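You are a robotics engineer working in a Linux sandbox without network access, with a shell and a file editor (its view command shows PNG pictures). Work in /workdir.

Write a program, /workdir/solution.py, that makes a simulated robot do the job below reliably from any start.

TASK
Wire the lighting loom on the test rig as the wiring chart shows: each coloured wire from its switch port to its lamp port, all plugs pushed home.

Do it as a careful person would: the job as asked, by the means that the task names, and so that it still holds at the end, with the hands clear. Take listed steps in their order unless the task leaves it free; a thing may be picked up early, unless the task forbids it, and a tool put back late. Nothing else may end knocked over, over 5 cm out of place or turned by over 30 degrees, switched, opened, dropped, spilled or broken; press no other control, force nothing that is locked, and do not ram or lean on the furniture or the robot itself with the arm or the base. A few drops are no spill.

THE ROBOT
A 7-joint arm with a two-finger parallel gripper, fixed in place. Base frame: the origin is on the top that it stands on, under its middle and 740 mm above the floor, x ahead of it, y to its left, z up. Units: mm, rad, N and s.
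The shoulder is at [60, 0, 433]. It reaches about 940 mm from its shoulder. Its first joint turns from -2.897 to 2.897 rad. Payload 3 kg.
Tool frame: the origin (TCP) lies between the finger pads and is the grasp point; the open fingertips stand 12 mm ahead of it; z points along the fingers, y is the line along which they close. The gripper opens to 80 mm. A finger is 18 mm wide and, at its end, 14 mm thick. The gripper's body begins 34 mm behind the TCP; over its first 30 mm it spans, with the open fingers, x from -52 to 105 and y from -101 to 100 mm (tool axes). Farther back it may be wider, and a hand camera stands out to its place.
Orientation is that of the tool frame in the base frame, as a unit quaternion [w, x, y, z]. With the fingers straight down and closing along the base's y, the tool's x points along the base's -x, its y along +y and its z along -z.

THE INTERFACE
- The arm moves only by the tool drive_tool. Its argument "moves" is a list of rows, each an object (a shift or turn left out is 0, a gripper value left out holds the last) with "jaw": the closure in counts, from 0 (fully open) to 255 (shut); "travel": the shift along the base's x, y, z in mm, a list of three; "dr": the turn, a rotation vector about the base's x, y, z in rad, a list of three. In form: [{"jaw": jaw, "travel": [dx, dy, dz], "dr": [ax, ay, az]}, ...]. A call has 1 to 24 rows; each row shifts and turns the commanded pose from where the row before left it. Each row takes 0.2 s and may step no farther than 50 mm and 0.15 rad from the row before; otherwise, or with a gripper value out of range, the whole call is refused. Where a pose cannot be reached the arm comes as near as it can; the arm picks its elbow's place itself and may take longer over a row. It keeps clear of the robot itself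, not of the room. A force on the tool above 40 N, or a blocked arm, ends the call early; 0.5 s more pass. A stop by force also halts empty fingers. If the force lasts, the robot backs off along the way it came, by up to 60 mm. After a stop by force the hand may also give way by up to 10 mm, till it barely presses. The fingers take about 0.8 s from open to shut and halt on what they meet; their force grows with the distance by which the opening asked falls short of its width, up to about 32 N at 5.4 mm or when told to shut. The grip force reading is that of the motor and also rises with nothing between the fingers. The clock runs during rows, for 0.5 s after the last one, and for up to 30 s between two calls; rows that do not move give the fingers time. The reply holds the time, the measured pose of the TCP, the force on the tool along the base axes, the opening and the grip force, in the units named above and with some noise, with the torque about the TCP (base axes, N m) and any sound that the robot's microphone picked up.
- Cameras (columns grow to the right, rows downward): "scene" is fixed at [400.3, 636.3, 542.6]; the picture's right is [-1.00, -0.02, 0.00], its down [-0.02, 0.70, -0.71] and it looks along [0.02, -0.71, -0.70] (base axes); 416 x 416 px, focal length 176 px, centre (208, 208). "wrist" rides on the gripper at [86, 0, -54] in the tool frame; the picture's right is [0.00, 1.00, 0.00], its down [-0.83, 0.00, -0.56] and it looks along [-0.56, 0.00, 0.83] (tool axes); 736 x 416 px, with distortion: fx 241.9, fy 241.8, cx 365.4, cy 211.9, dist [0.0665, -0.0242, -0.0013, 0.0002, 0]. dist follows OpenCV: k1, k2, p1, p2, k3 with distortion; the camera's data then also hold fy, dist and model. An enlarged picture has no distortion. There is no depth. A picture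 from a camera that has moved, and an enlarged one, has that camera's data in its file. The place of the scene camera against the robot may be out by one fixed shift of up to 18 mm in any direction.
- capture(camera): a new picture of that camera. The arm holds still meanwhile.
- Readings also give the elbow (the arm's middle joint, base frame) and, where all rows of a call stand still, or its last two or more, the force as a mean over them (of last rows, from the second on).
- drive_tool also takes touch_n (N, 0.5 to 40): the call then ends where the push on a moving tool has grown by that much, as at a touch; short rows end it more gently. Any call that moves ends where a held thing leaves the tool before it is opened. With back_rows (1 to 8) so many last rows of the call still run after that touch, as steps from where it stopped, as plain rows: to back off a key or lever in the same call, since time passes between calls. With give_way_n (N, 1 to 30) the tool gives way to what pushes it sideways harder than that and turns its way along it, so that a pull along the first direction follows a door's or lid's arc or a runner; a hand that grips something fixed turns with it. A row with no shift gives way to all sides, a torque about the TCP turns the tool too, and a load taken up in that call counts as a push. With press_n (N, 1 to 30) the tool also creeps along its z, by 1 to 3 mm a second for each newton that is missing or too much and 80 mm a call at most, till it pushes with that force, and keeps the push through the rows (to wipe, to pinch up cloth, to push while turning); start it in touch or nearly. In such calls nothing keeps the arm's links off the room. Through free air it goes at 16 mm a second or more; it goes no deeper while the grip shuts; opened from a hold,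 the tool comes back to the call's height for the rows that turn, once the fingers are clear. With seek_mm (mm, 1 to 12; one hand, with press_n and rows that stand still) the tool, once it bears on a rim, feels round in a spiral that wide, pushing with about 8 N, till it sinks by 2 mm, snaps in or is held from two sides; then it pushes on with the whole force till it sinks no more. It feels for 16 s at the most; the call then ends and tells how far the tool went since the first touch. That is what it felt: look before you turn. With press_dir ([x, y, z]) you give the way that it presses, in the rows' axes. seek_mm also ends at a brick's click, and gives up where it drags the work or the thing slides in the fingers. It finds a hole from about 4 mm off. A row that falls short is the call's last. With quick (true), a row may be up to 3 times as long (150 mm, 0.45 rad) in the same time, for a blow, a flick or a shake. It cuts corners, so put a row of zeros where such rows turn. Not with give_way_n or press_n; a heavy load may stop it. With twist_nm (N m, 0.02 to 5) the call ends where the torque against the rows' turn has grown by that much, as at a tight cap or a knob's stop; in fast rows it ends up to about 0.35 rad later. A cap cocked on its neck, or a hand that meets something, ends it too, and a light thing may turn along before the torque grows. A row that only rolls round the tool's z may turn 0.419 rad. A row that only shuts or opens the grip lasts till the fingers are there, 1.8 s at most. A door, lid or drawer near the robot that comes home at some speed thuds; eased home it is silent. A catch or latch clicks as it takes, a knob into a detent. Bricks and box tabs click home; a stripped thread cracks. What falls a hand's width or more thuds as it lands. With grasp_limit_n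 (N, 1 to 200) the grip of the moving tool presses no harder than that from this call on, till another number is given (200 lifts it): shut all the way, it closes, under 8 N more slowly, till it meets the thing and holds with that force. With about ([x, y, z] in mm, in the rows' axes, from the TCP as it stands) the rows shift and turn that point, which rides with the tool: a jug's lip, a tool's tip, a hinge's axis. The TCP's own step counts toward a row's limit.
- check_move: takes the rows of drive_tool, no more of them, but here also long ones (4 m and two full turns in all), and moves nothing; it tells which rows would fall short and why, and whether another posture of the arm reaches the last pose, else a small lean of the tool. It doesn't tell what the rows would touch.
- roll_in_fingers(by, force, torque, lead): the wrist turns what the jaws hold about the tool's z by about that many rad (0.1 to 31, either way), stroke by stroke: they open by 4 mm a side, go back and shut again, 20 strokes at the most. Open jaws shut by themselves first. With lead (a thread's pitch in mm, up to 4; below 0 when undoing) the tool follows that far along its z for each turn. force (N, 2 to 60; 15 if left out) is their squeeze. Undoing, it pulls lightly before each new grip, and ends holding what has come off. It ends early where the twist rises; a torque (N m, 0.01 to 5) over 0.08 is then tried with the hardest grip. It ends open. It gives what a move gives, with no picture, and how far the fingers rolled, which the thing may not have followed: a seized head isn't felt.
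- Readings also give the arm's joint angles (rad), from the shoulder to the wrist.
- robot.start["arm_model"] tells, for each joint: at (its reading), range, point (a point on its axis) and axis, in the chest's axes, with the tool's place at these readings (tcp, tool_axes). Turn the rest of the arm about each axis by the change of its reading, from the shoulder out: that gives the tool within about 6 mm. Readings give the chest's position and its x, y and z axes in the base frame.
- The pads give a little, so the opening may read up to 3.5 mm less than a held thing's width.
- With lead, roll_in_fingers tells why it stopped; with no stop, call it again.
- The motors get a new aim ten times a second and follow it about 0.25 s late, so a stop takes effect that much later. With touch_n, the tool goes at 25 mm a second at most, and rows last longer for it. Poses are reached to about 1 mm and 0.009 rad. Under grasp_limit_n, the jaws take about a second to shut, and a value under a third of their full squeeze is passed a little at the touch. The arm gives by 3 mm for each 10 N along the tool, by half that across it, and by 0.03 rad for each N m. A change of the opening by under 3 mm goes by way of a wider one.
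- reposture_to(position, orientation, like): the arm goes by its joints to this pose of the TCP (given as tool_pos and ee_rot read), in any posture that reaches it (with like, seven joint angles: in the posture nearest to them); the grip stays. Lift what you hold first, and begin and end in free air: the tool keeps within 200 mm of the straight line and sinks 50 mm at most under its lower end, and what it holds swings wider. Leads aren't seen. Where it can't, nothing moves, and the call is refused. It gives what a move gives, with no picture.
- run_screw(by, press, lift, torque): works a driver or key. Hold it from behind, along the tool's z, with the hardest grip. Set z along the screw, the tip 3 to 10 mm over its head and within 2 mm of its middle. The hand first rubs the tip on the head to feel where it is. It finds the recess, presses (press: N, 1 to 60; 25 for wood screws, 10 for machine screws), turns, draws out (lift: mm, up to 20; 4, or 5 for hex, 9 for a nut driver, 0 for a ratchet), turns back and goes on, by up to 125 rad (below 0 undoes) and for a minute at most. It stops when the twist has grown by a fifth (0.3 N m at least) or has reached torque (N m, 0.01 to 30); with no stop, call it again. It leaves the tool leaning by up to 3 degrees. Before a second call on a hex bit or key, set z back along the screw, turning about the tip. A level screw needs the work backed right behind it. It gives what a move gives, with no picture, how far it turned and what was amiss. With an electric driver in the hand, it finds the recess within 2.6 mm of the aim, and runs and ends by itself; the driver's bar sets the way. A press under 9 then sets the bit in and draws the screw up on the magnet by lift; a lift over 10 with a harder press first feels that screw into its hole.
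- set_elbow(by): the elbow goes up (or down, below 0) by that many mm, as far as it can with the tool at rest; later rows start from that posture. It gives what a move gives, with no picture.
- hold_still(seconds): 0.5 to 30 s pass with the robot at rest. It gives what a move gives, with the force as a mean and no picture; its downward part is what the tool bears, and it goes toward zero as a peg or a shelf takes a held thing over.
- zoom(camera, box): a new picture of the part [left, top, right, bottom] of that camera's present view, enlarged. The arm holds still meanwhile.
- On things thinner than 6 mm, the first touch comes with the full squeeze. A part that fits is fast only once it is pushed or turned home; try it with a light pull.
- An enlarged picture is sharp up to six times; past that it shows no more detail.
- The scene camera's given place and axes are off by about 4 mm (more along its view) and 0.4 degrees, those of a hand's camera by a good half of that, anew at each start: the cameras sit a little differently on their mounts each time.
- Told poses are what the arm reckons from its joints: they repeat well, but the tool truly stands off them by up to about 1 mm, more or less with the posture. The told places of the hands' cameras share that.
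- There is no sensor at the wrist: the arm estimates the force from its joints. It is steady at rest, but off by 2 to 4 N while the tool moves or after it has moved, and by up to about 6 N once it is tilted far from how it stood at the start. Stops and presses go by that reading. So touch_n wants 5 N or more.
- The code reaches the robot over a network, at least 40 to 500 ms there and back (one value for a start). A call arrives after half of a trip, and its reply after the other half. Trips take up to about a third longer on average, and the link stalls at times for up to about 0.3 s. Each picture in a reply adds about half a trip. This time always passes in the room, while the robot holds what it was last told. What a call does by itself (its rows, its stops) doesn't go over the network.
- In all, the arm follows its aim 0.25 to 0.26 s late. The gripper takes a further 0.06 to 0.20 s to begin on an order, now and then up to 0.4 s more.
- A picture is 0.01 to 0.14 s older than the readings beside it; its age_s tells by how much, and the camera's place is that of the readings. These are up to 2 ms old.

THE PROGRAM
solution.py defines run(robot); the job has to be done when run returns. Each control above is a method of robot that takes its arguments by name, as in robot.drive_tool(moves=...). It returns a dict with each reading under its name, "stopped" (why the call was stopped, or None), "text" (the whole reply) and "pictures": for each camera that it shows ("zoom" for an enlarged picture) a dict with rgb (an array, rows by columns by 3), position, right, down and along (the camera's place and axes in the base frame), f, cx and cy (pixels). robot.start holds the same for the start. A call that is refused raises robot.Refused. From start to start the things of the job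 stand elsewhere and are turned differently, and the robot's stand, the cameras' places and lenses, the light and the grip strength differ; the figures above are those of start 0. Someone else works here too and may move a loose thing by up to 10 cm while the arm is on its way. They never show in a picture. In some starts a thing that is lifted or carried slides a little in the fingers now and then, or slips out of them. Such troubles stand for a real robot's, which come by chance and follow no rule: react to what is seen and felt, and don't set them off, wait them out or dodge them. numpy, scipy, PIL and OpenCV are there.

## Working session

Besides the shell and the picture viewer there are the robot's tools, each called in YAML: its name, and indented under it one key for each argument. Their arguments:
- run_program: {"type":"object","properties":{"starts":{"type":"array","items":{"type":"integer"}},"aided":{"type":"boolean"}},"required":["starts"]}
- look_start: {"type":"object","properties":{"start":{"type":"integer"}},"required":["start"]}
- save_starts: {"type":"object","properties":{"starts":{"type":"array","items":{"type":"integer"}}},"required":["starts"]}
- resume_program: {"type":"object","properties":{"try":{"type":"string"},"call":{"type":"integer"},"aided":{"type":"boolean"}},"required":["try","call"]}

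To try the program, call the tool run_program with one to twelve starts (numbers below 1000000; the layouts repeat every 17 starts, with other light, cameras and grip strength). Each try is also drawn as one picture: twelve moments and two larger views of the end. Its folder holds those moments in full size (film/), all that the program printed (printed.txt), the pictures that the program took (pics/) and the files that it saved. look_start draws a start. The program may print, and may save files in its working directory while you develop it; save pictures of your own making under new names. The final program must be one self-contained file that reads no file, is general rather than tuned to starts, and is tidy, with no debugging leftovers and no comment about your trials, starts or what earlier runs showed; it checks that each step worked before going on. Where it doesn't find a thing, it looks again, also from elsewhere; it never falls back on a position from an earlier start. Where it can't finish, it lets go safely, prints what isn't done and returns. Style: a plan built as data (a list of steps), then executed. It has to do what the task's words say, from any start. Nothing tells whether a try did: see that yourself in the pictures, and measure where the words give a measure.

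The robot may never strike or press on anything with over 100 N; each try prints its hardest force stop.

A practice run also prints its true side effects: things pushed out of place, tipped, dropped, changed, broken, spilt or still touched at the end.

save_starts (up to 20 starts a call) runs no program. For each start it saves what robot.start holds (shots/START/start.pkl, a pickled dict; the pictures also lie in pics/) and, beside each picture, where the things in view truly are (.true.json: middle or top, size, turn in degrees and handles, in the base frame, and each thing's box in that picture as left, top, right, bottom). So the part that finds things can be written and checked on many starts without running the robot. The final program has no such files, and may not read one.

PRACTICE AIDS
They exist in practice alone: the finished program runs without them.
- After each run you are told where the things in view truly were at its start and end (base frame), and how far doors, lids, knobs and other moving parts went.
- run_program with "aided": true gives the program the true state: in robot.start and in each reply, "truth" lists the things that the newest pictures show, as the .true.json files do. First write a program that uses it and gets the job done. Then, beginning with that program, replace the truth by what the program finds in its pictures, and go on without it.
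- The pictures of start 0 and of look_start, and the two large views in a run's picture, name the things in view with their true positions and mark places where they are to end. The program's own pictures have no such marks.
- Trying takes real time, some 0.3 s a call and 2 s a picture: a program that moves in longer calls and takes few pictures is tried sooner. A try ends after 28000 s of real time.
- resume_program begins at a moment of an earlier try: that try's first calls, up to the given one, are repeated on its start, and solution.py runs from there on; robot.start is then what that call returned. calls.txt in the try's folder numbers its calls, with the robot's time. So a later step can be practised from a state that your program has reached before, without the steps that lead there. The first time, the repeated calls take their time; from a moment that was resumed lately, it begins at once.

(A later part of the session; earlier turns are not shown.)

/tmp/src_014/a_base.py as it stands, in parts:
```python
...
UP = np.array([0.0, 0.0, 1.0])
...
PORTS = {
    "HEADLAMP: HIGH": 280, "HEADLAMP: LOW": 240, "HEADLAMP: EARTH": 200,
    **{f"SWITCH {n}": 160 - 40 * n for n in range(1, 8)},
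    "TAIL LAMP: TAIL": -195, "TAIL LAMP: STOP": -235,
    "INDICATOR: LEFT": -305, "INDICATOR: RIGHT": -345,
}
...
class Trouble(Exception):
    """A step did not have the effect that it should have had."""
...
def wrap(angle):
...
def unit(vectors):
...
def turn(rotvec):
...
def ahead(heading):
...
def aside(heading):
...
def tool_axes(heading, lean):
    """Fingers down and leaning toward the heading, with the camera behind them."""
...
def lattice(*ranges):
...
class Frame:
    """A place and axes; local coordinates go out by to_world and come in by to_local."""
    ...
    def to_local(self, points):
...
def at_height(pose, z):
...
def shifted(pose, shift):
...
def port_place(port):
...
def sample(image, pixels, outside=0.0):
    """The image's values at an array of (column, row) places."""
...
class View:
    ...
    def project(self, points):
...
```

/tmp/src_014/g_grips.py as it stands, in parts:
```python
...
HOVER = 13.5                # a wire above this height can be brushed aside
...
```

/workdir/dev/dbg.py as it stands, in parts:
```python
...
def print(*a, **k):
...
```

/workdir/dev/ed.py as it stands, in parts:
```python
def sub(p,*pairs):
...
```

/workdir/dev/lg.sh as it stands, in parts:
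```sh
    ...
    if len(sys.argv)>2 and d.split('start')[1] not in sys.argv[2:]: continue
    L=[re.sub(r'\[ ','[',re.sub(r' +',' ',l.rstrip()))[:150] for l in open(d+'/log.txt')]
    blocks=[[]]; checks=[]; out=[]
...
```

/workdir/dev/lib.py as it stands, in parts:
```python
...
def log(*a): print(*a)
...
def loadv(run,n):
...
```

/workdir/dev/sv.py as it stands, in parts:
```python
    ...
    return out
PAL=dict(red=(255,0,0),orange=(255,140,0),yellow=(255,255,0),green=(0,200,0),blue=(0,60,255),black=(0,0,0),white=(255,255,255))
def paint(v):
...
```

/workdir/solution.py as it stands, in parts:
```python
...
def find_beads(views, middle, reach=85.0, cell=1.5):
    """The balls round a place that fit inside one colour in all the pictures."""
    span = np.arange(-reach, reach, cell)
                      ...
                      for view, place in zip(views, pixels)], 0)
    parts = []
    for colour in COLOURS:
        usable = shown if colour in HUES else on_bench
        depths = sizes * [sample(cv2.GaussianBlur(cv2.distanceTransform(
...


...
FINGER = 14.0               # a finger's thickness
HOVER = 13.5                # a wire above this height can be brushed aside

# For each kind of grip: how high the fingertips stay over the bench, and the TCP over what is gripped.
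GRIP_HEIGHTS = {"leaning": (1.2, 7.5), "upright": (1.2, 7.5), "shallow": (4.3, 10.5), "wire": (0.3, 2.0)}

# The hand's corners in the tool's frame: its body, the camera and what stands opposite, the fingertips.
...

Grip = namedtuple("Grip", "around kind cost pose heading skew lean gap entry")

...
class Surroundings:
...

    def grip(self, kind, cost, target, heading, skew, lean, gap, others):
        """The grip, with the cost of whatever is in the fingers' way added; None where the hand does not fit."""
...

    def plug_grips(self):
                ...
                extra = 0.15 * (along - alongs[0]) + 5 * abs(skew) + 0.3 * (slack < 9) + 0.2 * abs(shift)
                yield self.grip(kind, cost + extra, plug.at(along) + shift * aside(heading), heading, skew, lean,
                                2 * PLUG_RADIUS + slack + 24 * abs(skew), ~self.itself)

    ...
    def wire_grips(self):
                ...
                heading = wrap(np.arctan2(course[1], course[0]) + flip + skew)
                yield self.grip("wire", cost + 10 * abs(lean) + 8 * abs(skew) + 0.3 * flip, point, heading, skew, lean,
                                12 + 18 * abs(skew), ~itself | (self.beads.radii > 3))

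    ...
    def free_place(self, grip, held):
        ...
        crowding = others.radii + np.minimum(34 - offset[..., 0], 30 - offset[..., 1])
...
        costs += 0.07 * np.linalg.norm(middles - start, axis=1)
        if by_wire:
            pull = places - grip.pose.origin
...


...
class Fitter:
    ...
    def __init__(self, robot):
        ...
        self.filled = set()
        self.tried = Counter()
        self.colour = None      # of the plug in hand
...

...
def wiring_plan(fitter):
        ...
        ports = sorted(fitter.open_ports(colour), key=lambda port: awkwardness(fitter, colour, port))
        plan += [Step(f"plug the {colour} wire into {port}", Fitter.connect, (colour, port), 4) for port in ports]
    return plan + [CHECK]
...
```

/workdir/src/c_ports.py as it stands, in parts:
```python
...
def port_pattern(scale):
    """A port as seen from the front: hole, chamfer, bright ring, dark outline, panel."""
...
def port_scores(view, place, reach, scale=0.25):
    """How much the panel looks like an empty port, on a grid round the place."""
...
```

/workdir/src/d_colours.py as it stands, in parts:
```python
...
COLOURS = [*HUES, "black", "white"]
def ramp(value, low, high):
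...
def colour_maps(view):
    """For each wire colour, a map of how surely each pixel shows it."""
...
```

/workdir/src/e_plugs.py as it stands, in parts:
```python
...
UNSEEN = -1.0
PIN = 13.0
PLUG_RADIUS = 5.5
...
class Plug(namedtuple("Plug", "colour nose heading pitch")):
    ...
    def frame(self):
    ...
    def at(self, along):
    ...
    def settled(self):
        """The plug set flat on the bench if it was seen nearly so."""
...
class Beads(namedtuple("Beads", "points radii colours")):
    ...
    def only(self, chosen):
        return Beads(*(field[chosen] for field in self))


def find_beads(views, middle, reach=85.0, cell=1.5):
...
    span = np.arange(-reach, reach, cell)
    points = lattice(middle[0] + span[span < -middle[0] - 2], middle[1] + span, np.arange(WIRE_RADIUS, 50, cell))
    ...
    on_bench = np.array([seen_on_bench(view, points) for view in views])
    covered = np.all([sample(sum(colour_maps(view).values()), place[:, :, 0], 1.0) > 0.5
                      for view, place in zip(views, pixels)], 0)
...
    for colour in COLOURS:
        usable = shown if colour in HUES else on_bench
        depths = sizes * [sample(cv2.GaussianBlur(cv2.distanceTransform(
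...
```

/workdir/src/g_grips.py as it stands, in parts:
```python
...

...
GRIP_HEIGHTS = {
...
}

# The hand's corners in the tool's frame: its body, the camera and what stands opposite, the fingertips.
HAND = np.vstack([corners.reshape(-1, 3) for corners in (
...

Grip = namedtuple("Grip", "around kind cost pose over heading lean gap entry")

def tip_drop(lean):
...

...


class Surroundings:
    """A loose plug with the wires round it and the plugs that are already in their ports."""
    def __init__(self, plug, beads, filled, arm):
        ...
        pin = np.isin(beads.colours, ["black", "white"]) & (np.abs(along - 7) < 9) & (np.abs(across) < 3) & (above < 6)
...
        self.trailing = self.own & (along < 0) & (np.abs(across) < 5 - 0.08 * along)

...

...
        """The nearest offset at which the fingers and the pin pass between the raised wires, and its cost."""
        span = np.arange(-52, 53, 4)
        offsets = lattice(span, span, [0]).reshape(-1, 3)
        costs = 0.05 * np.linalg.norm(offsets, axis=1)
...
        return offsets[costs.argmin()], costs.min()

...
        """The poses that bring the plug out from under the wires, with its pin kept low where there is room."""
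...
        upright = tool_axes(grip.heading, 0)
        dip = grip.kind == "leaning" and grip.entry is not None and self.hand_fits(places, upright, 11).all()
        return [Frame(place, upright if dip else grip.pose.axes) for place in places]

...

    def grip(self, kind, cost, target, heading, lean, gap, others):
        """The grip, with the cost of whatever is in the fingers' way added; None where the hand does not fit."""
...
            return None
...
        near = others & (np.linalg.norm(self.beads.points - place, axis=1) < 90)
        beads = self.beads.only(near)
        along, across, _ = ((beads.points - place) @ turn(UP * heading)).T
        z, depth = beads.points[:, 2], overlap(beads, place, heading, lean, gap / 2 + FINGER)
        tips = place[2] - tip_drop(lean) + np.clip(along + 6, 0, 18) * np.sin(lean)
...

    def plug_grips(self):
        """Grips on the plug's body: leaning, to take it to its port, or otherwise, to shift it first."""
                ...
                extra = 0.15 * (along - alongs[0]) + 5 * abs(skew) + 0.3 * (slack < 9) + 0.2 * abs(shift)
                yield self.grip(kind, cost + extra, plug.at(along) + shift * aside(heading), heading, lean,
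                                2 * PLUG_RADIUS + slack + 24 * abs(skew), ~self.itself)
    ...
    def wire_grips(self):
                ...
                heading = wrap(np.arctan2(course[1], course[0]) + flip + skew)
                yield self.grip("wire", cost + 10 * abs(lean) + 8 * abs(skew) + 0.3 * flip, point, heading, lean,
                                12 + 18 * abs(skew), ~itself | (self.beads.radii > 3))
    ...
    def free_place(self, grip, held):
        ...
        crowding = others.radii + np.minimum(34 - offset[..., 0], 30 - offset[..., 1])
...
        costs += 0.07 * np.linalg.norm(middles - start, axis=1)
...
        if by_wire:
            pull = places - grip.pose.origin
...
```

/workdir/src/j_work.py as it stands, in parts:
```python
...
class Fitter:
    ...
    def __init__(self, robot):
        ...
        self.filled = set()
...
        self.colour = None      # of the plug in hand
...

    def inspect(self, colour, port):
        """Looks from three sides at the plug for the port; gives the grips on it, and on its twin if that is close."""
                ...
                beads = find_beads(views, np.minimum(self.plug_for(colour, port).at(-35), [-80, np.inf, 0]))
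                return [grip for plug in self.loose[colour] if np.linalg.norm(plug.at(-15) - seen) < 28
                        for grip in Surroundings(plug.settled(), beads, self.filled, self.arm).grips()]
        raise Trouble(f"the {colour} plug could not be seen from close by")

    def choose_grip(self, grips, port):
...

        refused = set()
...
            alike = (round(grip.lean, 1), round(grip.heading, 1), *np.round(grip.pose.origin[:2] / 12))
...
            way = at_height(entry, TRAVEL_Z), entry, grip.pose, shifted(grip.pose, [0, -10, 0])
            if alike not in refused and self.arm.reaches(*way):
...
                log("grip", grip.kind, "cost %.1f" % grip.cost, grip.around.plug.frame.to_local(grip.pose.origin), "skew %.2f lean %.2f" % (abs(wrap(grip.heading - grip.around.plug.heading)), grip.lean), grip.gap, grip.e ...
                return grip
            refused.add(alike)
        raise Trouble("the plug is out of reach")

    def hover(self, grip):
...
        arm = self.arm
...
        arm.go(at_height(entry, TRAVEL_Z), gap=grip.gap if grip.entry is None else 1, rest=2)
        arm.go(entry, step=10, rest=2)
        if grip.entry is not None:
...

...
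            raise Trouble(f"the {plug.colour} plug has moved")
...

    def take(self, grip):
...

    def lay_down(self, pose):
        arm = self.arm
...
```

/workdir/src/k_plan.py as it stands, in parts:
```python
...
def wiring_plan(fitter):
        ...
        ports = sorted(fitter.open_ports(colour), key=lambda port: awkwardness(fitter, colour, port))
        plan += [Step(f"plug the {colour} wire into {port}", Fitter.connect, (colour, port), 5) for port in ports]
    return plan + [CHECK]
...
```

View /tmp/a.png

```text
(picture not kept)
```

```bash
cd /workdir/dev && cat > e.py <<'E'
from ed import sub
sub('e_plugs.py',
('''    parts = []
    for colour in COLOURS:
''','''    heaps = points[:, :, 0][ndimage.distance_transform_edt(covered & (on_bench[..., 0].sum(0) > 1), cell) > 4]
    heaps[:, 2] = PLUG_RADIUS
    parts = [(heaps, np.full(len(heaps), 4.0), np.full(len(heaps), "heap"))]
    for colour in COLOURS:
'''),
('"""The balls round a place that fit inside one colour in all the pictures."""','"""The balls round a place that fit inside one colour in all the pictures, and heaps that hide the bench."""'))
s=open('/workdir/src/g_grips.py').read()
a=s.index('    def way_in'); b=s.index('    def plug_grips')
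s=s[:a]+'''    def way_in(self, near, over, heading, lean, pin_ahead):
        """The nearest offset at which the fingers and the pin pass between the raised wires, and its cost."""
        span = np.arange(-52, 53, 4)
        offsets = lattice(span, span, [0]).reshape(-1, 3)
        costs = 0.05 * np.linalg.norm(offsets, axis=1)
        tops = self.beads.points[:, 2] + self.beads.radii
        parts = (over[2] - tip_drop(lean), FINGER, 9.5, 20), (9, 5, pin_ahead, 6 * (pin_ahead > 0))
        for lowest, half_width, front, price in parts:
            depth = overlap(self.beads.only(near & (tops > lowest)), over + offsets, heading, lean, half_width, front)
            costs += price * ramp(depth.max(1, initial=-9), -5, 1)
        costs[~self.hand_fits(over + offsets, tool_axes(heading, lean), 0)] = np.inf
        return offsets[costs.argmin()], costs.min()

    def way_out(self, grip, correction):
        """The poses that bring the plug out from under the wires, with its pin kept low where there is room."""
        places = np.array([correction, correction if grip.entry is None else grip.entry]) + grip.over.origin + 3 * UP
        upright = tool_axes(grip.heading, 0)
        dip = grip.kind == "leaning" and grip.entry is not None and self.hand_fits(places, upright, 11).all()
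        return [Frame(place, upright if dip else grip.pose.axes) for place in places]

    def spreading(self, grip):
        """A pose past the grip and a wider gap, which bend the brushed wires clear of the fingers."""
        for past, wider in ((12, 24), (6, 24), (0, 24), (6, 12), (0, 12)):
            pose = shifted(grip.over, -past * unit(grip.entry))
            if self.hand_fits(pose.origin, pose.axes, grip.gap + wider):
                return pose, grip.gap + wider
        return grip.over, grip.gap

    def grip(self, kind, cost, target, heading, skew, lean, gap, others):
        """The grip, with the cost of whatever is in the fingers' way added; None where the hand does not fit."""
        heights, axes = GRIP_HEIGHTS[kind], tool_axes(heading, lean)
        place = np.r_[target[:2], max(tip_drop(lean) + heights.tips, target[2] + heights.tcp)]
        if not HEADINGS[0] <= heading <= HEADINGS[1] or not self.hand_fits(place, axes, gap):
            return None
        hover = target[2] + heights.hover
        over = np.r_[place[:2], hover + tip_drop(lean)]
        near = others & (np.linalg.norm(self.beads.points - place, axis=1) < 90)
        beads = self.beads.only(near)
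        along, across, _ = ((beads.points - place) @ turn(UP * heading)).T
        z, depth = beads.points[:, 2], overlap(beads, place, heading, lean, gap / 2 + FINGER)
        tips = place[2] - tip_drop(lean) + np.clip(along + 6, 0, 18) * np.sin(lean)
        pliant = (beads.radii < 3) & (np.abs(across) > PLUG_RADIUS)
        rise = np.maximum(np.where(pliant, 4.5, z + beads.radii) - tips, 0)
        pinched = (np.abs(across) < gap / 2 - 1) & (z > tips)
        hindrance = np.where(rise > 5, 25, rise * heights.price + 5 * pinched + 0.25 * (z - 3))
        cost += (hindrance * ramp(depth, -2.5, 0.5) * ramp(-z, -hover - 5, -hover - 1)).max(initial=0)
        pin_ahead = (self.plug.at(PIN) - place) @ ahead(heading) * (kind == "leaning")
        over_pin = (overlap(beads, place, heading, lean, 5, pin_ahead) > -3) & (z > 7) & (along > 0) & (pin_ahead > 0)
        entry = None
        if (over_pin | (depth > -4) & (z > hover)).any():
            entry, detour = self.way_in(near & ~self.trailing, over, heading, lean, pin_ahead)
            cost += 0.5 + detour
        return Grip(self, kind, cost, Frame(place, axes), Frame(over, axes), heading, lean, gap, entry)

'''+s[b:]
open('/workdir/src/g_grips.py','w').write(s)
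sub('g_grips.py',
('''HOVER = 13.5                # a wire above this height can be brushed aside

# For each kind of grip: how high the fingertips stay over the bench, and the TCP over what is gripped.
GRIP_HEIGHTS = {"leaning": (1.2, 7.5), "upright": (1.2, 7.5), "shallow": (4.3, 10.5), "wire": (0.3, 2.0)}
''','''
# For each kind of grip: the fingertips' height over the bench, the TCP's over what is gripped, the fingertips'
# over it before they go down, how far short they may stop, and the price of each mm of wire under them.
Heights = namedtuple("Heights", "tips tcp hover short price")
GRIP_HEIGHTS = {
    "leaning": Heights(1.2, 7.5, 7.0, 1.6, 3.0),
    "upright": Heights(1.2, 7.5, 7.0, 3.3, 1.2),
    "shallow": Heights(4.3, 10.5, 7.0, 1.2, 1.0),
    "wire": Heights(0.3, 2.0, 4.5, 1.4, 3.0),
}
'''),
('"around kind cost pose heading skew lean gap entry"','"around kind cost pose over heading lean gap entry"'),
('def grip(self, kind, cost, target, heading, skew, lean, gap, others)','def grip(self, kind, cost, target, heading, lean, gap, others)'),
('shift * aside(heading), heading, skew, lean,','shift * aside(heading), heading, lean,'),
('point, heading, skew, lean,','point, heading, lean,'),
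('''        self.itself = body | pin
''','''        heap = (beads.colours == "heap") & (along > -44) & (along < 14) & (np.abs(across) < 6)
        self.itself = body | pin | heap
'''),
('''        costs = (crowding * np.where(others.points[:, 2] < HOVER + 3, 1.0, 0.25)).max(1, initial=0)
        costs += 0.07 * np.linalg.norm(middles - start, axis=1)
''','''        costs = (crowding * np.where(others.points[:, 2] < 17, 1.0, 0.25)).max(1, initial=0)
        costs += 0.07 * np.linalg.norm(middles - start, axis=1)
        raised = self.beads.points[~self.itself & ~self.trailing & (self.beads.points[:, 2] > 12)]
        costs += 0.4 * np.maximum(ploughing(raised, self.way_out(grip, 0 * UP)[-1].origin, places) - 10, 0)
'''),
('''class Surroundings:''','''def ploughing(points, start, ends):
    """How far the fingers push any of the points along, on a level way from the start to each of the ends."""
    ways = (ends - start)[:, :2]
    along, across = np.split(np.vstack([unit(ways), unit(ways)[:, ::-1] * [1, -1]]) @ (points - start)[:, :2].T, 2)
    lengths = np.linalg.norm(ways, axis=1, keepdims=True)
    return (np.minimum(lengths + 18 - along, lengths) * (along > 0) * (np.abs(across) < 18)).max(1, initial=0)


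class Surroundings:'''))
s=open('/workdir/src/j_work.py').read()
a=s.index('    def choose_grip'); b=s.index('    def lay_down')
s=s[:a]+'''    def choose_grip(self, grips, port):
        """The cheapest grip in reach; grips like those tried for this port already count as dearer."""
        def cost(grip):
            return grip.cost + sum(1.5 + 3 * (np.linalg.norm(grip.pose.origin - old.pose.origin) < 13)
                                   for old in self.tried[port] if old.kind == grip.kind)

        refused = set()
        for grip in sorted(grips, key=cost):
            alike = (round(grip.lean, 1), round(grip.heading, 1), *np.round(grip.pose.origin[:2] / 12))
            entry = grip.over if grip.entry is None else shifted(grip.over, grip.entry)
            way = at_height(entry, TRAVEL_Z), entry, grip.pose, shifted(grip.pose, [0, -10, 0])
            if alike not in refused and self.arm.reaches(*way):
                self.tried[port].append(grip)
                log("grip", grip.kind, "cost %.1f" % grip.cost, grip.around.plug.frame.to_local(grip.pose.origin), "skew %.2f lean %.2f" % (abs(wrap(grip.heading - grip.around.plug.heading)), grip.lean), grip.gap, grip.entry, "refused", len(refused))  #dbg
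                return grip
            refused.add(alike)
        raise Trouble("the plug is out of reach")

    def hover(self, grip):
        """Brings the fingers just over the plug, brushing raised wires aside."""
        arm = self.arm
        entry = grip.over if grip.entry is None else shifted(grip.over, grip.entry)
        arm.go(at_height(entry, TRAVEL_Z), gap=grip.gap if grip.entry is None else 1, rest=2)
        arm.go(entry, step=10, rest=2)
        if grip.entry is not None:
            past, gap = grip.around.spreading(grip)
            arm.go(past, step=6)
            arm.set_gap(gap, SOFT_GRIP)
            arm.go(grip.over, step=6, gap=grip.gap, rest=2)

    def look_again(self, grip):
        """By how much the grip has to shift to have the plug midway between the fingers."""
        plug, side = grip.around.plug, grip.pose.axes[:, 1]
        (seen,), likeness = fit_plugs([self.arm.look()], [plug])
        slip, turned = (seen.at(-18) - plug.at(-18)) @ side, abs(wrap(seen.heading - plug.heading))
        if likeness < 0.7 or abs(slip) > 1.5 or turned > 0.15: log("  recheck", likeness, slip, turned)  #dbg
        if UNSEEN < likeness < 0.3 or likeness > 0.6 and (abs(slip) > 5 or turned > 0.3):
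            raise Trouble(f"the {plug.colour} plug has moved")
        return side * slip * (likeness > 0.6)

    def take(self, grip):
        """Grips and lifts a little; tells whether the plug is held well enough to be pushed home."""
        arm = self.arm
        self.hover(grip)
        correction = 0 * UP if grip.kind == "wire" else self.look_again(grip)
        if grip.kind == "wire": arm.look()  #dbg
        if np.linalg.norm(correction) > 1:
            arm.go(shifted(grip.over, correction), step=4)
        pose = shifted(grip.pose, correction)
        arm.move(pose, step=1.2, touch_n=6)
        short = arm.tool.origin[2] - pose.origin[2]
        log("  down", arm.tool.origin - pose.origin, arm.force)  #dbg
        if short > GRIP_HEIGHTS[grip.kind].short:
            raise Trouble("a finger came down on something")
        if short > 1.6:
            arm.move(shifted(pose, (short + 0.5) * UP))
        arm.shut(0.4 if grip.kind == "wire" else 0)
        log("  shut", arm.opening, arm.tool.origin - pose.origin, arm.force)  #dbg
        if arm.opening < 0.9:
            raise Trouble(f"the fingers missed the {grip.around.plug.colour} plug")
        self.held = grip.around.held_by(grip, arm.tool)
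        arm.go(*grip.around.way_out(grip, correction), step=7, swing=0.1)
        return grip.kind == "leaning" and 9.3 < arm.opening < 11.2

'''+s[b:]
open('/workdir/src/j_work.py','w').write(s)
sub('j_work.py',('self.tried = Counter()','self.tried = {port: [] for port in PORTS}'))
sub('k_plan.py',('(colour, port), 4)','(colour, port), 5)'))
E
python3 e.py; sed -i "s/'h%.2f sk%.2f l%.2f'%(g.heading,g.skew,g.lean)/'h%.2f l%.2f'%(g.heading,g.lean)/" gt.py; sed -i 's/white=(255,255,255))/white=(255,255,255),heap=(160,60,160))/' lib.py; python3 gt.py 16:12,27,black,119,2,HIGH 16:12,31,black,98,2,HIGH 16:12,35,black,96,2,HIGH 16:12,55,black,101,1,2,HIGH 16:7,108,green,-88,3,4,5,6,7,TAIL,STOP 16:7,116,green,-85,3,4,5,6,7,TAIL,STOP 16:4,42,green,-140,3,5,6,TAIL,STOP 16:7,69,blue,196,4,LOW,HIGH
```

```text
16:12 27 bla(-91,119,5.6 h-9 p-0.07) 335 time 0.6 1.0
    shallow 6.9 [-100.84  120.22   16.3 ] h-0.16 l0.00 20.0 [8. 8. 0.] -> [-70.78 149.01   7.5 ] [1. 0.]
    leaning 7.6 [-107.75  121.33   15.32] h0.14 l0.30 27.2 [ 0. 12.  0.] -> [-70.78 149.01   9.3 ] [ 1. -0.]
    wire 8.4 [-181.94  150.16   12.3 ] h-0.57 l0.00 12 None -> [-118.78  177.01   10.2 ] [1. 0.]
    upright 13.3 [-101.16  118.25   13.2 ] h-0.16 l0.00 20.0 [ 4. 12.  0.] -> [-70.78 149.01   9.3 ] [1. 0.]
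16:12 31 bla(-112,98,6.2 h-1 p0.04) 349 time 0.6 1.0
    wire 7.3 [-165.59   99.24   12.3 ] h-0.09 l0.00 12 None -> [-159.61   90.46   10.2 ] [1. 0.]
    shallow 8.0 [-129.64   96.5    16.3 ] h-0.01 l0.00 20.0 [-8. -8.  0.] -> [-159.61   90.46    7.5 ] [1. 0.]
    leaning 9.5 [-132.34   96.56   15.32] h0.14 l0.30 23.6 [ -8. -16.   0.] -> [-159.61   90.46    9.3 ] [1. 0.]
    upright 10.8 [-129.64   96.5    13.2 ] h-0.01 l0.00 20.0 [-8. -8.  0.] -> [-159.61   90.46    9.3 ] [1. 0.]
16:12 35 bla(-112,96,6.0 h-5 p0.04) 337 time 0.6 1.3
    leaning 4.5 [-132.93   97.54   15.32] h-0.08 l0.30 20.0 [ -8. -28.   0.] -> [-163.95   97.06    9.3 ] [ 1. -0.]
    wire 7.3 [-163.87  100.65   12.3 ] h-0.13 l0.00 12 None -> [-167.95  101.06   10.2 ] [ 1. -0.]
    shallow 8.0 [-129.94   97.3    16.3 ] h-0.08 l0.00 20.0 [ -4. -16.   0.] -> [-163.95   97.06    7.5 ] [ 1. -0.]
    upright 9.7 [-129.94   97.3    16.05] h0.62 l-0.50 36.8 [ -8. -12.   0.] -> [-163.95   97.06    9.3 ] [1. 0.]
16:12 55 bla(-108,101,5.0 h-59 p0.00) 342 time 0.7 1.2
    shallow 6.5 [-113.04  109.34   16.3 ] h-1.03 l0.00 20.0 [-12. -12.   0.] -> [-168.62   61.62    7.5 ] [1. 0.]
    upright 7.4 [-113.04  109.34   13.2 ] h-1.03 l0.00 20.0 [-12. -12.   0.] -> [-168.62   61.62    9.3 ] [1. 0.]
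    wire 14.4 [-144.19  151.5    14.66] h2.30 l0.35 12 [0. 0. 0.] -> [-101.06  170.03   10.2 ] [ 0.97 -0.24]
    leaning 19.1 [-120.43  117.73   15.32] h-1.03 l0.30 20.0 [ -4. -20.   0.] -> [-168.62   61.62    9.3 ] [1. 0.]
16:7 108 gre(-56,-88,5.7 h30 p-0.01) 79 time 0.6 0.6
    leaning 3.8 [-74.08 -98.22  15.32] h0.38 l0.30 23.6 [-20.  20.   0.] -> [-65.9 -71.2   9.3] [1. 0.]
    shallow 6.6 [-71.49 -96.71  16.3 ] h0.38 l0.00 23.6 [-12.  24.   0.] -> [-65.9 -71.2   7.5] [1. 0.]
    upright 7.5 [-71.49 -96.71  13.2 ] h0.38 l0.00 23.6 [-12.  24.   0.] -> [-65.9 -71.2   9.3] [1. 0.]
    wire 12.2 [ -99.66 -114.79   12.3 ] h0.18 l0.00 19.2 [-20.  16.   0.] -> [-73.9 -83.2  10.2] [1. 0.]
16:7 116 gre(-22,-85,5.4 h30 p-0.03) 39 time 0.6 0.2
    wire 11.6 [ -79.5  -117.11   12.3 ] h0.04 l0.00 19.2 [-4.  4.  0.] -> [ -87.69 -100.97   10.2 ] [ 1. -0.]
16:4 42 gre(-112,-140,6.0 h-6 p0.03) 359 time 0.6 1.3
    shallow 13.2 [-122.31 -139.26   16.3 ] h-0.10 l0.00 16.0 [28.  0.  0.] -> [ -60.29 -138.75    7.5 ] [ 1. -0.]
    upright 15.0 [-122.31 -139.26   13.2 ] h-0.10 l0.00 16.0 [28.  0.  0.] -> [ -60.29 -138.75    9.3 ] [ 1. -0.]
    leaning 18.8 [-129.27 -138.55   15.32] h-0.10 l0.30 20.0 [32.  0.  0.] -> [ -60.29 -138.75    9.3 ] [ 1. -0.]
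    wire 19.2 [-205.91 -114.72   14.66] h-0.23 l0.35 19.2 None -> [-140.29  -66.75   10.2 ] [ 1. -0.]
16:7 69 blu(-158,196,6.3 h-1 p0.02) 407 time 0.7 0.9
    leaning 5.7 [-178.65  198.59   15.32] h-0.02 l0.30 20.0 [-12.  16.   0.] -> [-177.69  224.48    9.3 ] [1. 0.]
    upright 7.2 [-175.69  196.54   13.2 ] h-0.72 l0.00 36.8 [-4.  0.  0.] -> [-177.69  224.48    9.3 ] [ 1. -0.]
    wire 7.3 [-212.01  198.85   12.3 ] h-0.21 l0.00 12 None -> [-185.69  220.48   10.2 ] [ 1. -0.]
    shallow 8.1 [-175.69  196.54   16.3 ] h-0.02 l0.00 16.0 [-8.  8.  0.] -> [-177.69  224.48    7.5 ] [1. 0.]
```

View /tmp/a.png

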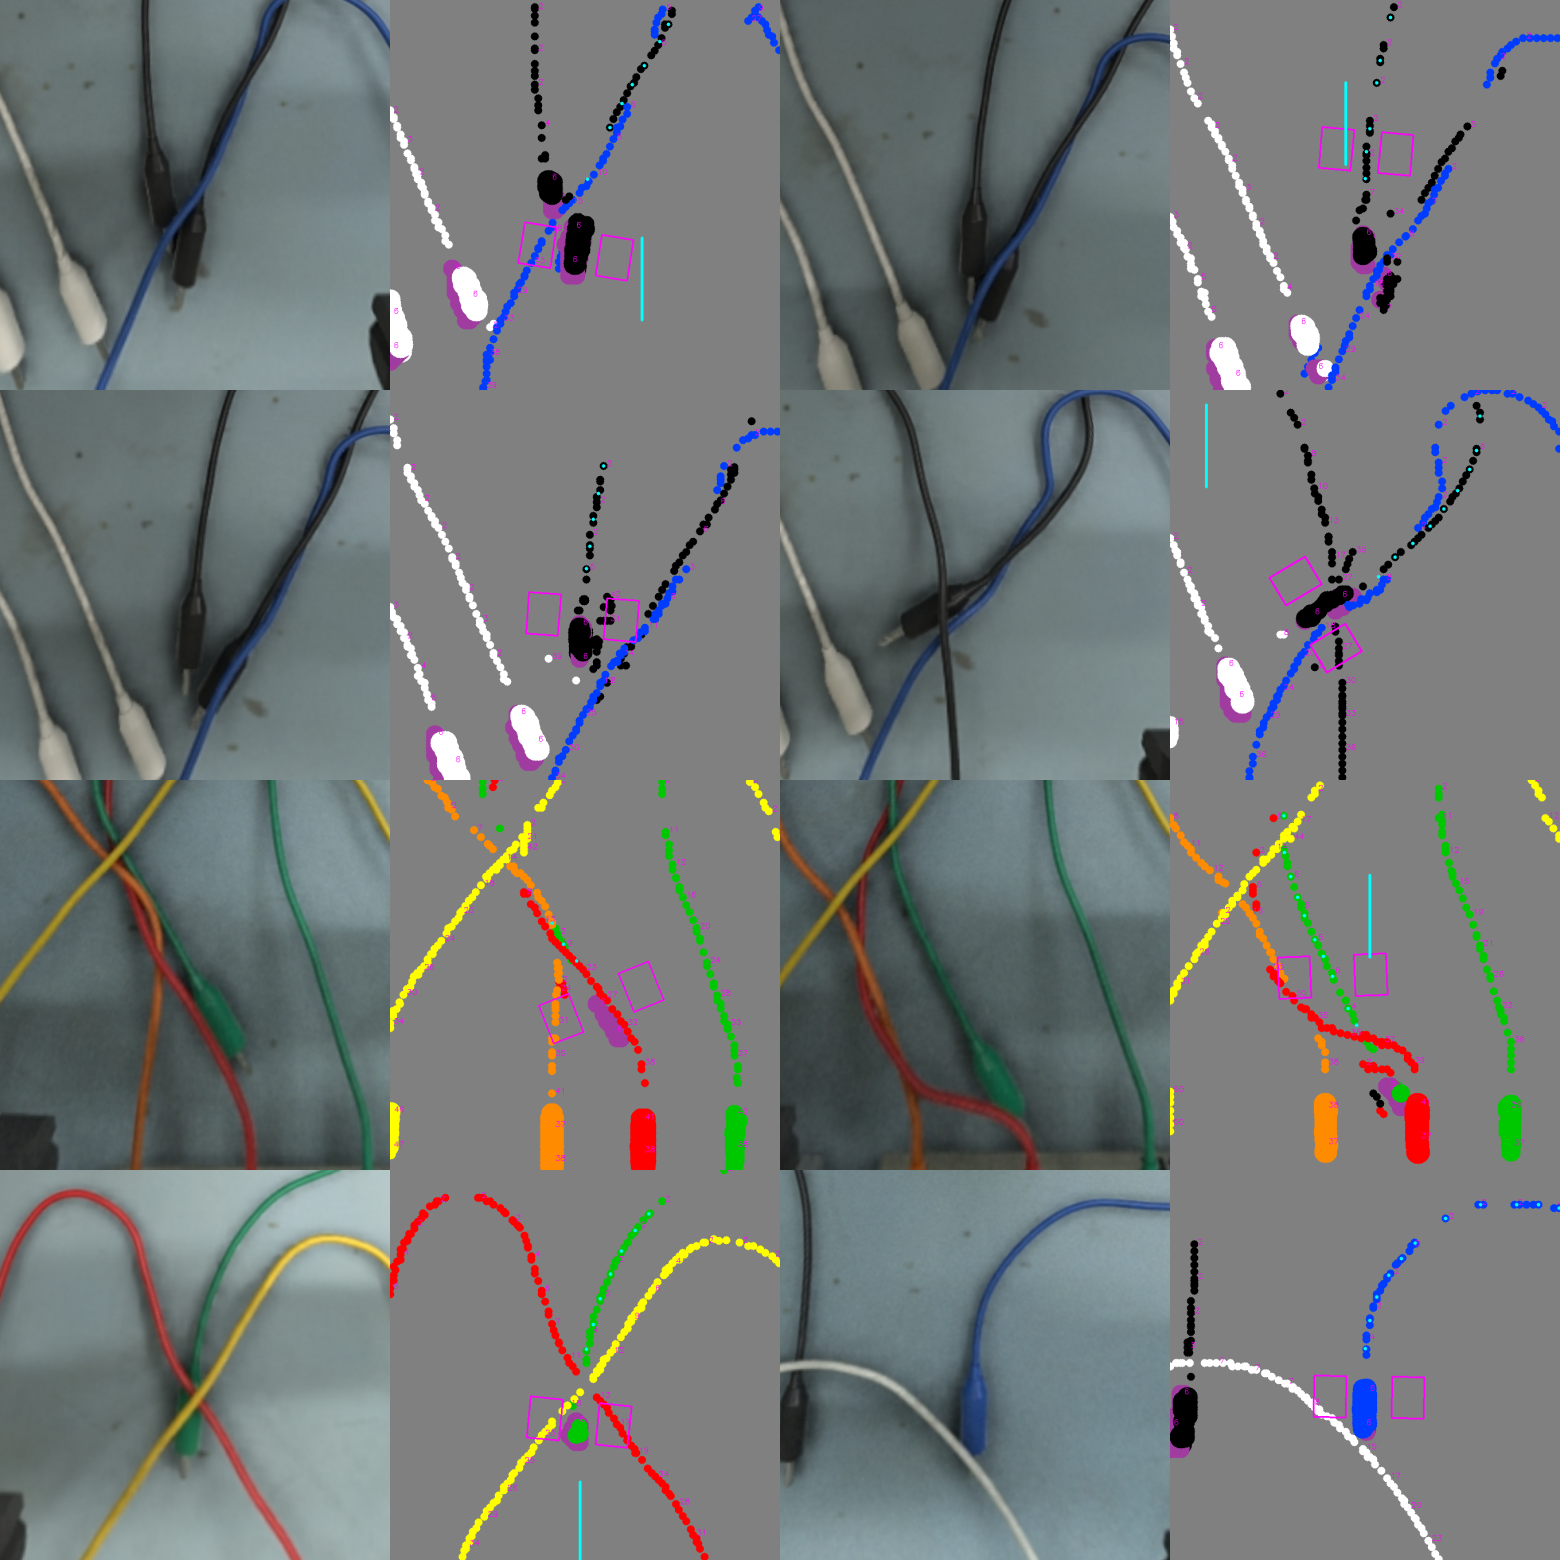

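```bash
cd /workdir/dev && cat > e.py <<'E'
from ed import sub
sub('e_plugs.py',
('''    covered = np.all([sample(sum(colour_maps(view).values()), place[:, :, 0], 1.0) > 0.5
''','''    covered = np.all([sample(ndimage.grey_closing(sum(colour_maps(view).values()), 5), place[:, :, 0], 1.0) > 0.4
'''),
('''        return Beads(*(field[chosen] for field in self))
''','''        return Beads(*(field[chosen] for field in self))

    def with_plugs(self, plugs):
        alongs, radii = np.array([-3, -8, -13, -18, -23, -29]), [PLUG_RADIUS] * 5 + [4.0]
        return Beads(*map(np.concatenate, zip(self, *((plug.at(alongs), radii, ["plug"] * 6) for plug in plugs))))
'''))
sub('j_work.py',
('''                return [grip for plug in self.loose[colour] if np.linalg.norm(plug.at(-15) - seen) < 28
                        for grip in Surroundings(plug.settled(), beads, self.filled, self.arm).grips()]
''','''                return [grip for plug in self.loose[colour] if np.linalg.norm(plug.at(-15) - seen) < 28
                        for grip in self.grips_on(plug, beads)]
'''),
('''    def inspect(self''','''    def grips_on(self, plug, beads):
        beads = beads.with_plugs(other.settled() for other in self.loose[plug.colour] if other is not plug)
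        return Surroundings(plug.settled(), beads, self.filled, self.arm).grips()

    def inspect(self'''))
E
python3 e.py;  python3 gt.py 16:12,35,black,96,2,HIGH 14:1,17,black,121 14:4,47,white,54,1,2,3 14:5,65,red,-112; cat > t.py <<'E'
from lib import *
import re
out=[]
def sc2(v,place,reach=2,scale=.25,R=5.5):
    span=np.arange(-reach-7.5,reach+7.6,scale); k=int((7.5-R)/scale)
    patch=sample(v.rgb.mean(-1),v.project(place+lattice([0],span[k:-k],span)[0]))
    return cv2.matchTemplate(patch,port_pattern(scale)[k:-k],cv2.TM_CCOEFF_NORMED).max()
for d in sorted(glob.glob('/workdir/runs/01[46]_start*')):
    L=open(d+'/log.txt').read().split('\n'); done=set()
    for k,l in enumerate(L):
        m=re.match(r'\[(\d+)\]\s+(pushed|SHAKE)',l)
        if m and m[1] not in done and not any('] check' in x and x.startswith('['+m[1]+']') for x in L):
            done.add(m[1])
            b=[x for x in L[:k] if '=====' in x][-1]
            port=[p for p in PORTS if p+' ' in b][0]
            v=loadv(d,int(m[1]))
            out.append((round(float(sc2(v,port_place(port),R=4.5)),2),round(float(port_scores(v,port_place(port),3).max()),2),d.split('/')[-1].replace('_start',':'),m[1],'snap' in l or 'True' in l))
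out.sort()
for o in out[:14]: print(o)
print(len(out),out[len(out)//2])
E
python3 t.py
```

```text
16:12 35 bla(-112,96,6.0 h-5 p0.04) 337 time 0.6 1.3
    leaning 5.8 [-132.93   97.54   15.32] h0.22 l0.30 27.2 [-28. -16.   0.] -> [-163.95   97.06    9.3 ] [ 1. -0.]
    wire 7.3 [-163.87  100.65   12.3 ] h-0.13 l0.00 12 None -> [-167.95  101.06   10.2 ] [ 1. -0.]
    shallow 9.3 [-129.94   97.3    16.3 ] h0.22 l0.00 27.2 [ -8. -16.   0.] -> [-163.95   97.06    7.5 ] [ 1. -0.]
    upright 9.7 [-129.94   97.3    16.05] h0.62 l-0.50 36.8 [ -8. -12.   0.] -> [-163.95   97.06    9.3 ] [1. 0.]
14:1 17 bla(-118,122,5.4 h2 p-0.00) 331 time 0.6 0.1
    wire 19.9 [-170.11  119.64   12.3 ] h0.04 l0.00 12 None -> [-149.61   93.17   10.2 ] [1. 0.]
    leaning 25.0 [-138.61  121.01   15.32] h0.03 l0.30 20.0 None -> [-117.61   93.17    9.3 ] [1. 0.]
    upright 28.0 [-135.61  121.09   13.2 ] h0.03 l0.00 20.0 None -> [-117.61   93.17    9.3 ] [ 1. -0.]
    shallow 29.0 [-135.61  121.09   16.3 ] h0.03 l0.00 20.0 None -> [-117.61   93.17    7.5 ] [ 1. -0.]
14:4 47 whi(-44,54,6.9 h-38 p0.03) 100 time 0.6 0.5
    wire 10.7 [-100.    120.39   12.3 ] h-0.62 l0.00 12 [12. 40.  0.] -> [-60.   135.47  10.2 ] [ 1. -0.]
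    leaning 18.4 [-60.71  67.12  15.32] h0.05 l0.30 36.8 [-12.  -8.   0.] -> [-96.95  59.47   9.3 ] [1. 0.]
14:5 65 red(-136,-112,6.0 h-3 p-0.01) 421 time 0.6 0.7
    shallow 6.3 [-153.91 -110.56   16.3 ] h-0.06 l0.00 20.0 None -> [-155.91  -86.74    7.5 ] [1. 0.]
    wire 7.2 [-187.5  -107.54   12.3 ] h-0.18 l0.00 12 None -> [-167.91  -86.74   10.2 ] [ 1. -0.]
    upright 9.1 [-153.91 -110.56   13.2 ] h-0.06 l0.00 20.0 None -> [-155.91  -86.74    9.3 ] [1. 0.]
    leaning 11.3 [-156.9  -110.38   15.32] h-0.51 l0.30 26.8 [ 16. -16.   0.] -> [-155.91  -86.74    9.3 ] [ 1. -0.]
(0.23, 0.2, '014:7', '62', False)
(0.51, 0.49, '014:7', '33', True)
(0.57, 0.52, '014:5', '91', False)
(0.66, 0.6, '014:1', '111', False)
(0.7, 0.61, '016:1', '19', False)
(0.71, 0.61, '014:1', '116', True)
(0.74, 0.61, '014:5', '57', True)
(0.77, 0.74, '016:1', '76', True)
(0.78, 0.65, '016:1', '87', True)
(0.78, 0.73, '014:4', '39', True)
(0.78, 0.73, '016:7', '61', True)
(0.79, 0.69, '016:1', '50', False)
(0.79, 0.74, '016:1', '66', True)
(0.8, 0.69, '014:7', '38', True)
153 (0.9, 0.78, '016:1', '101', True)
```

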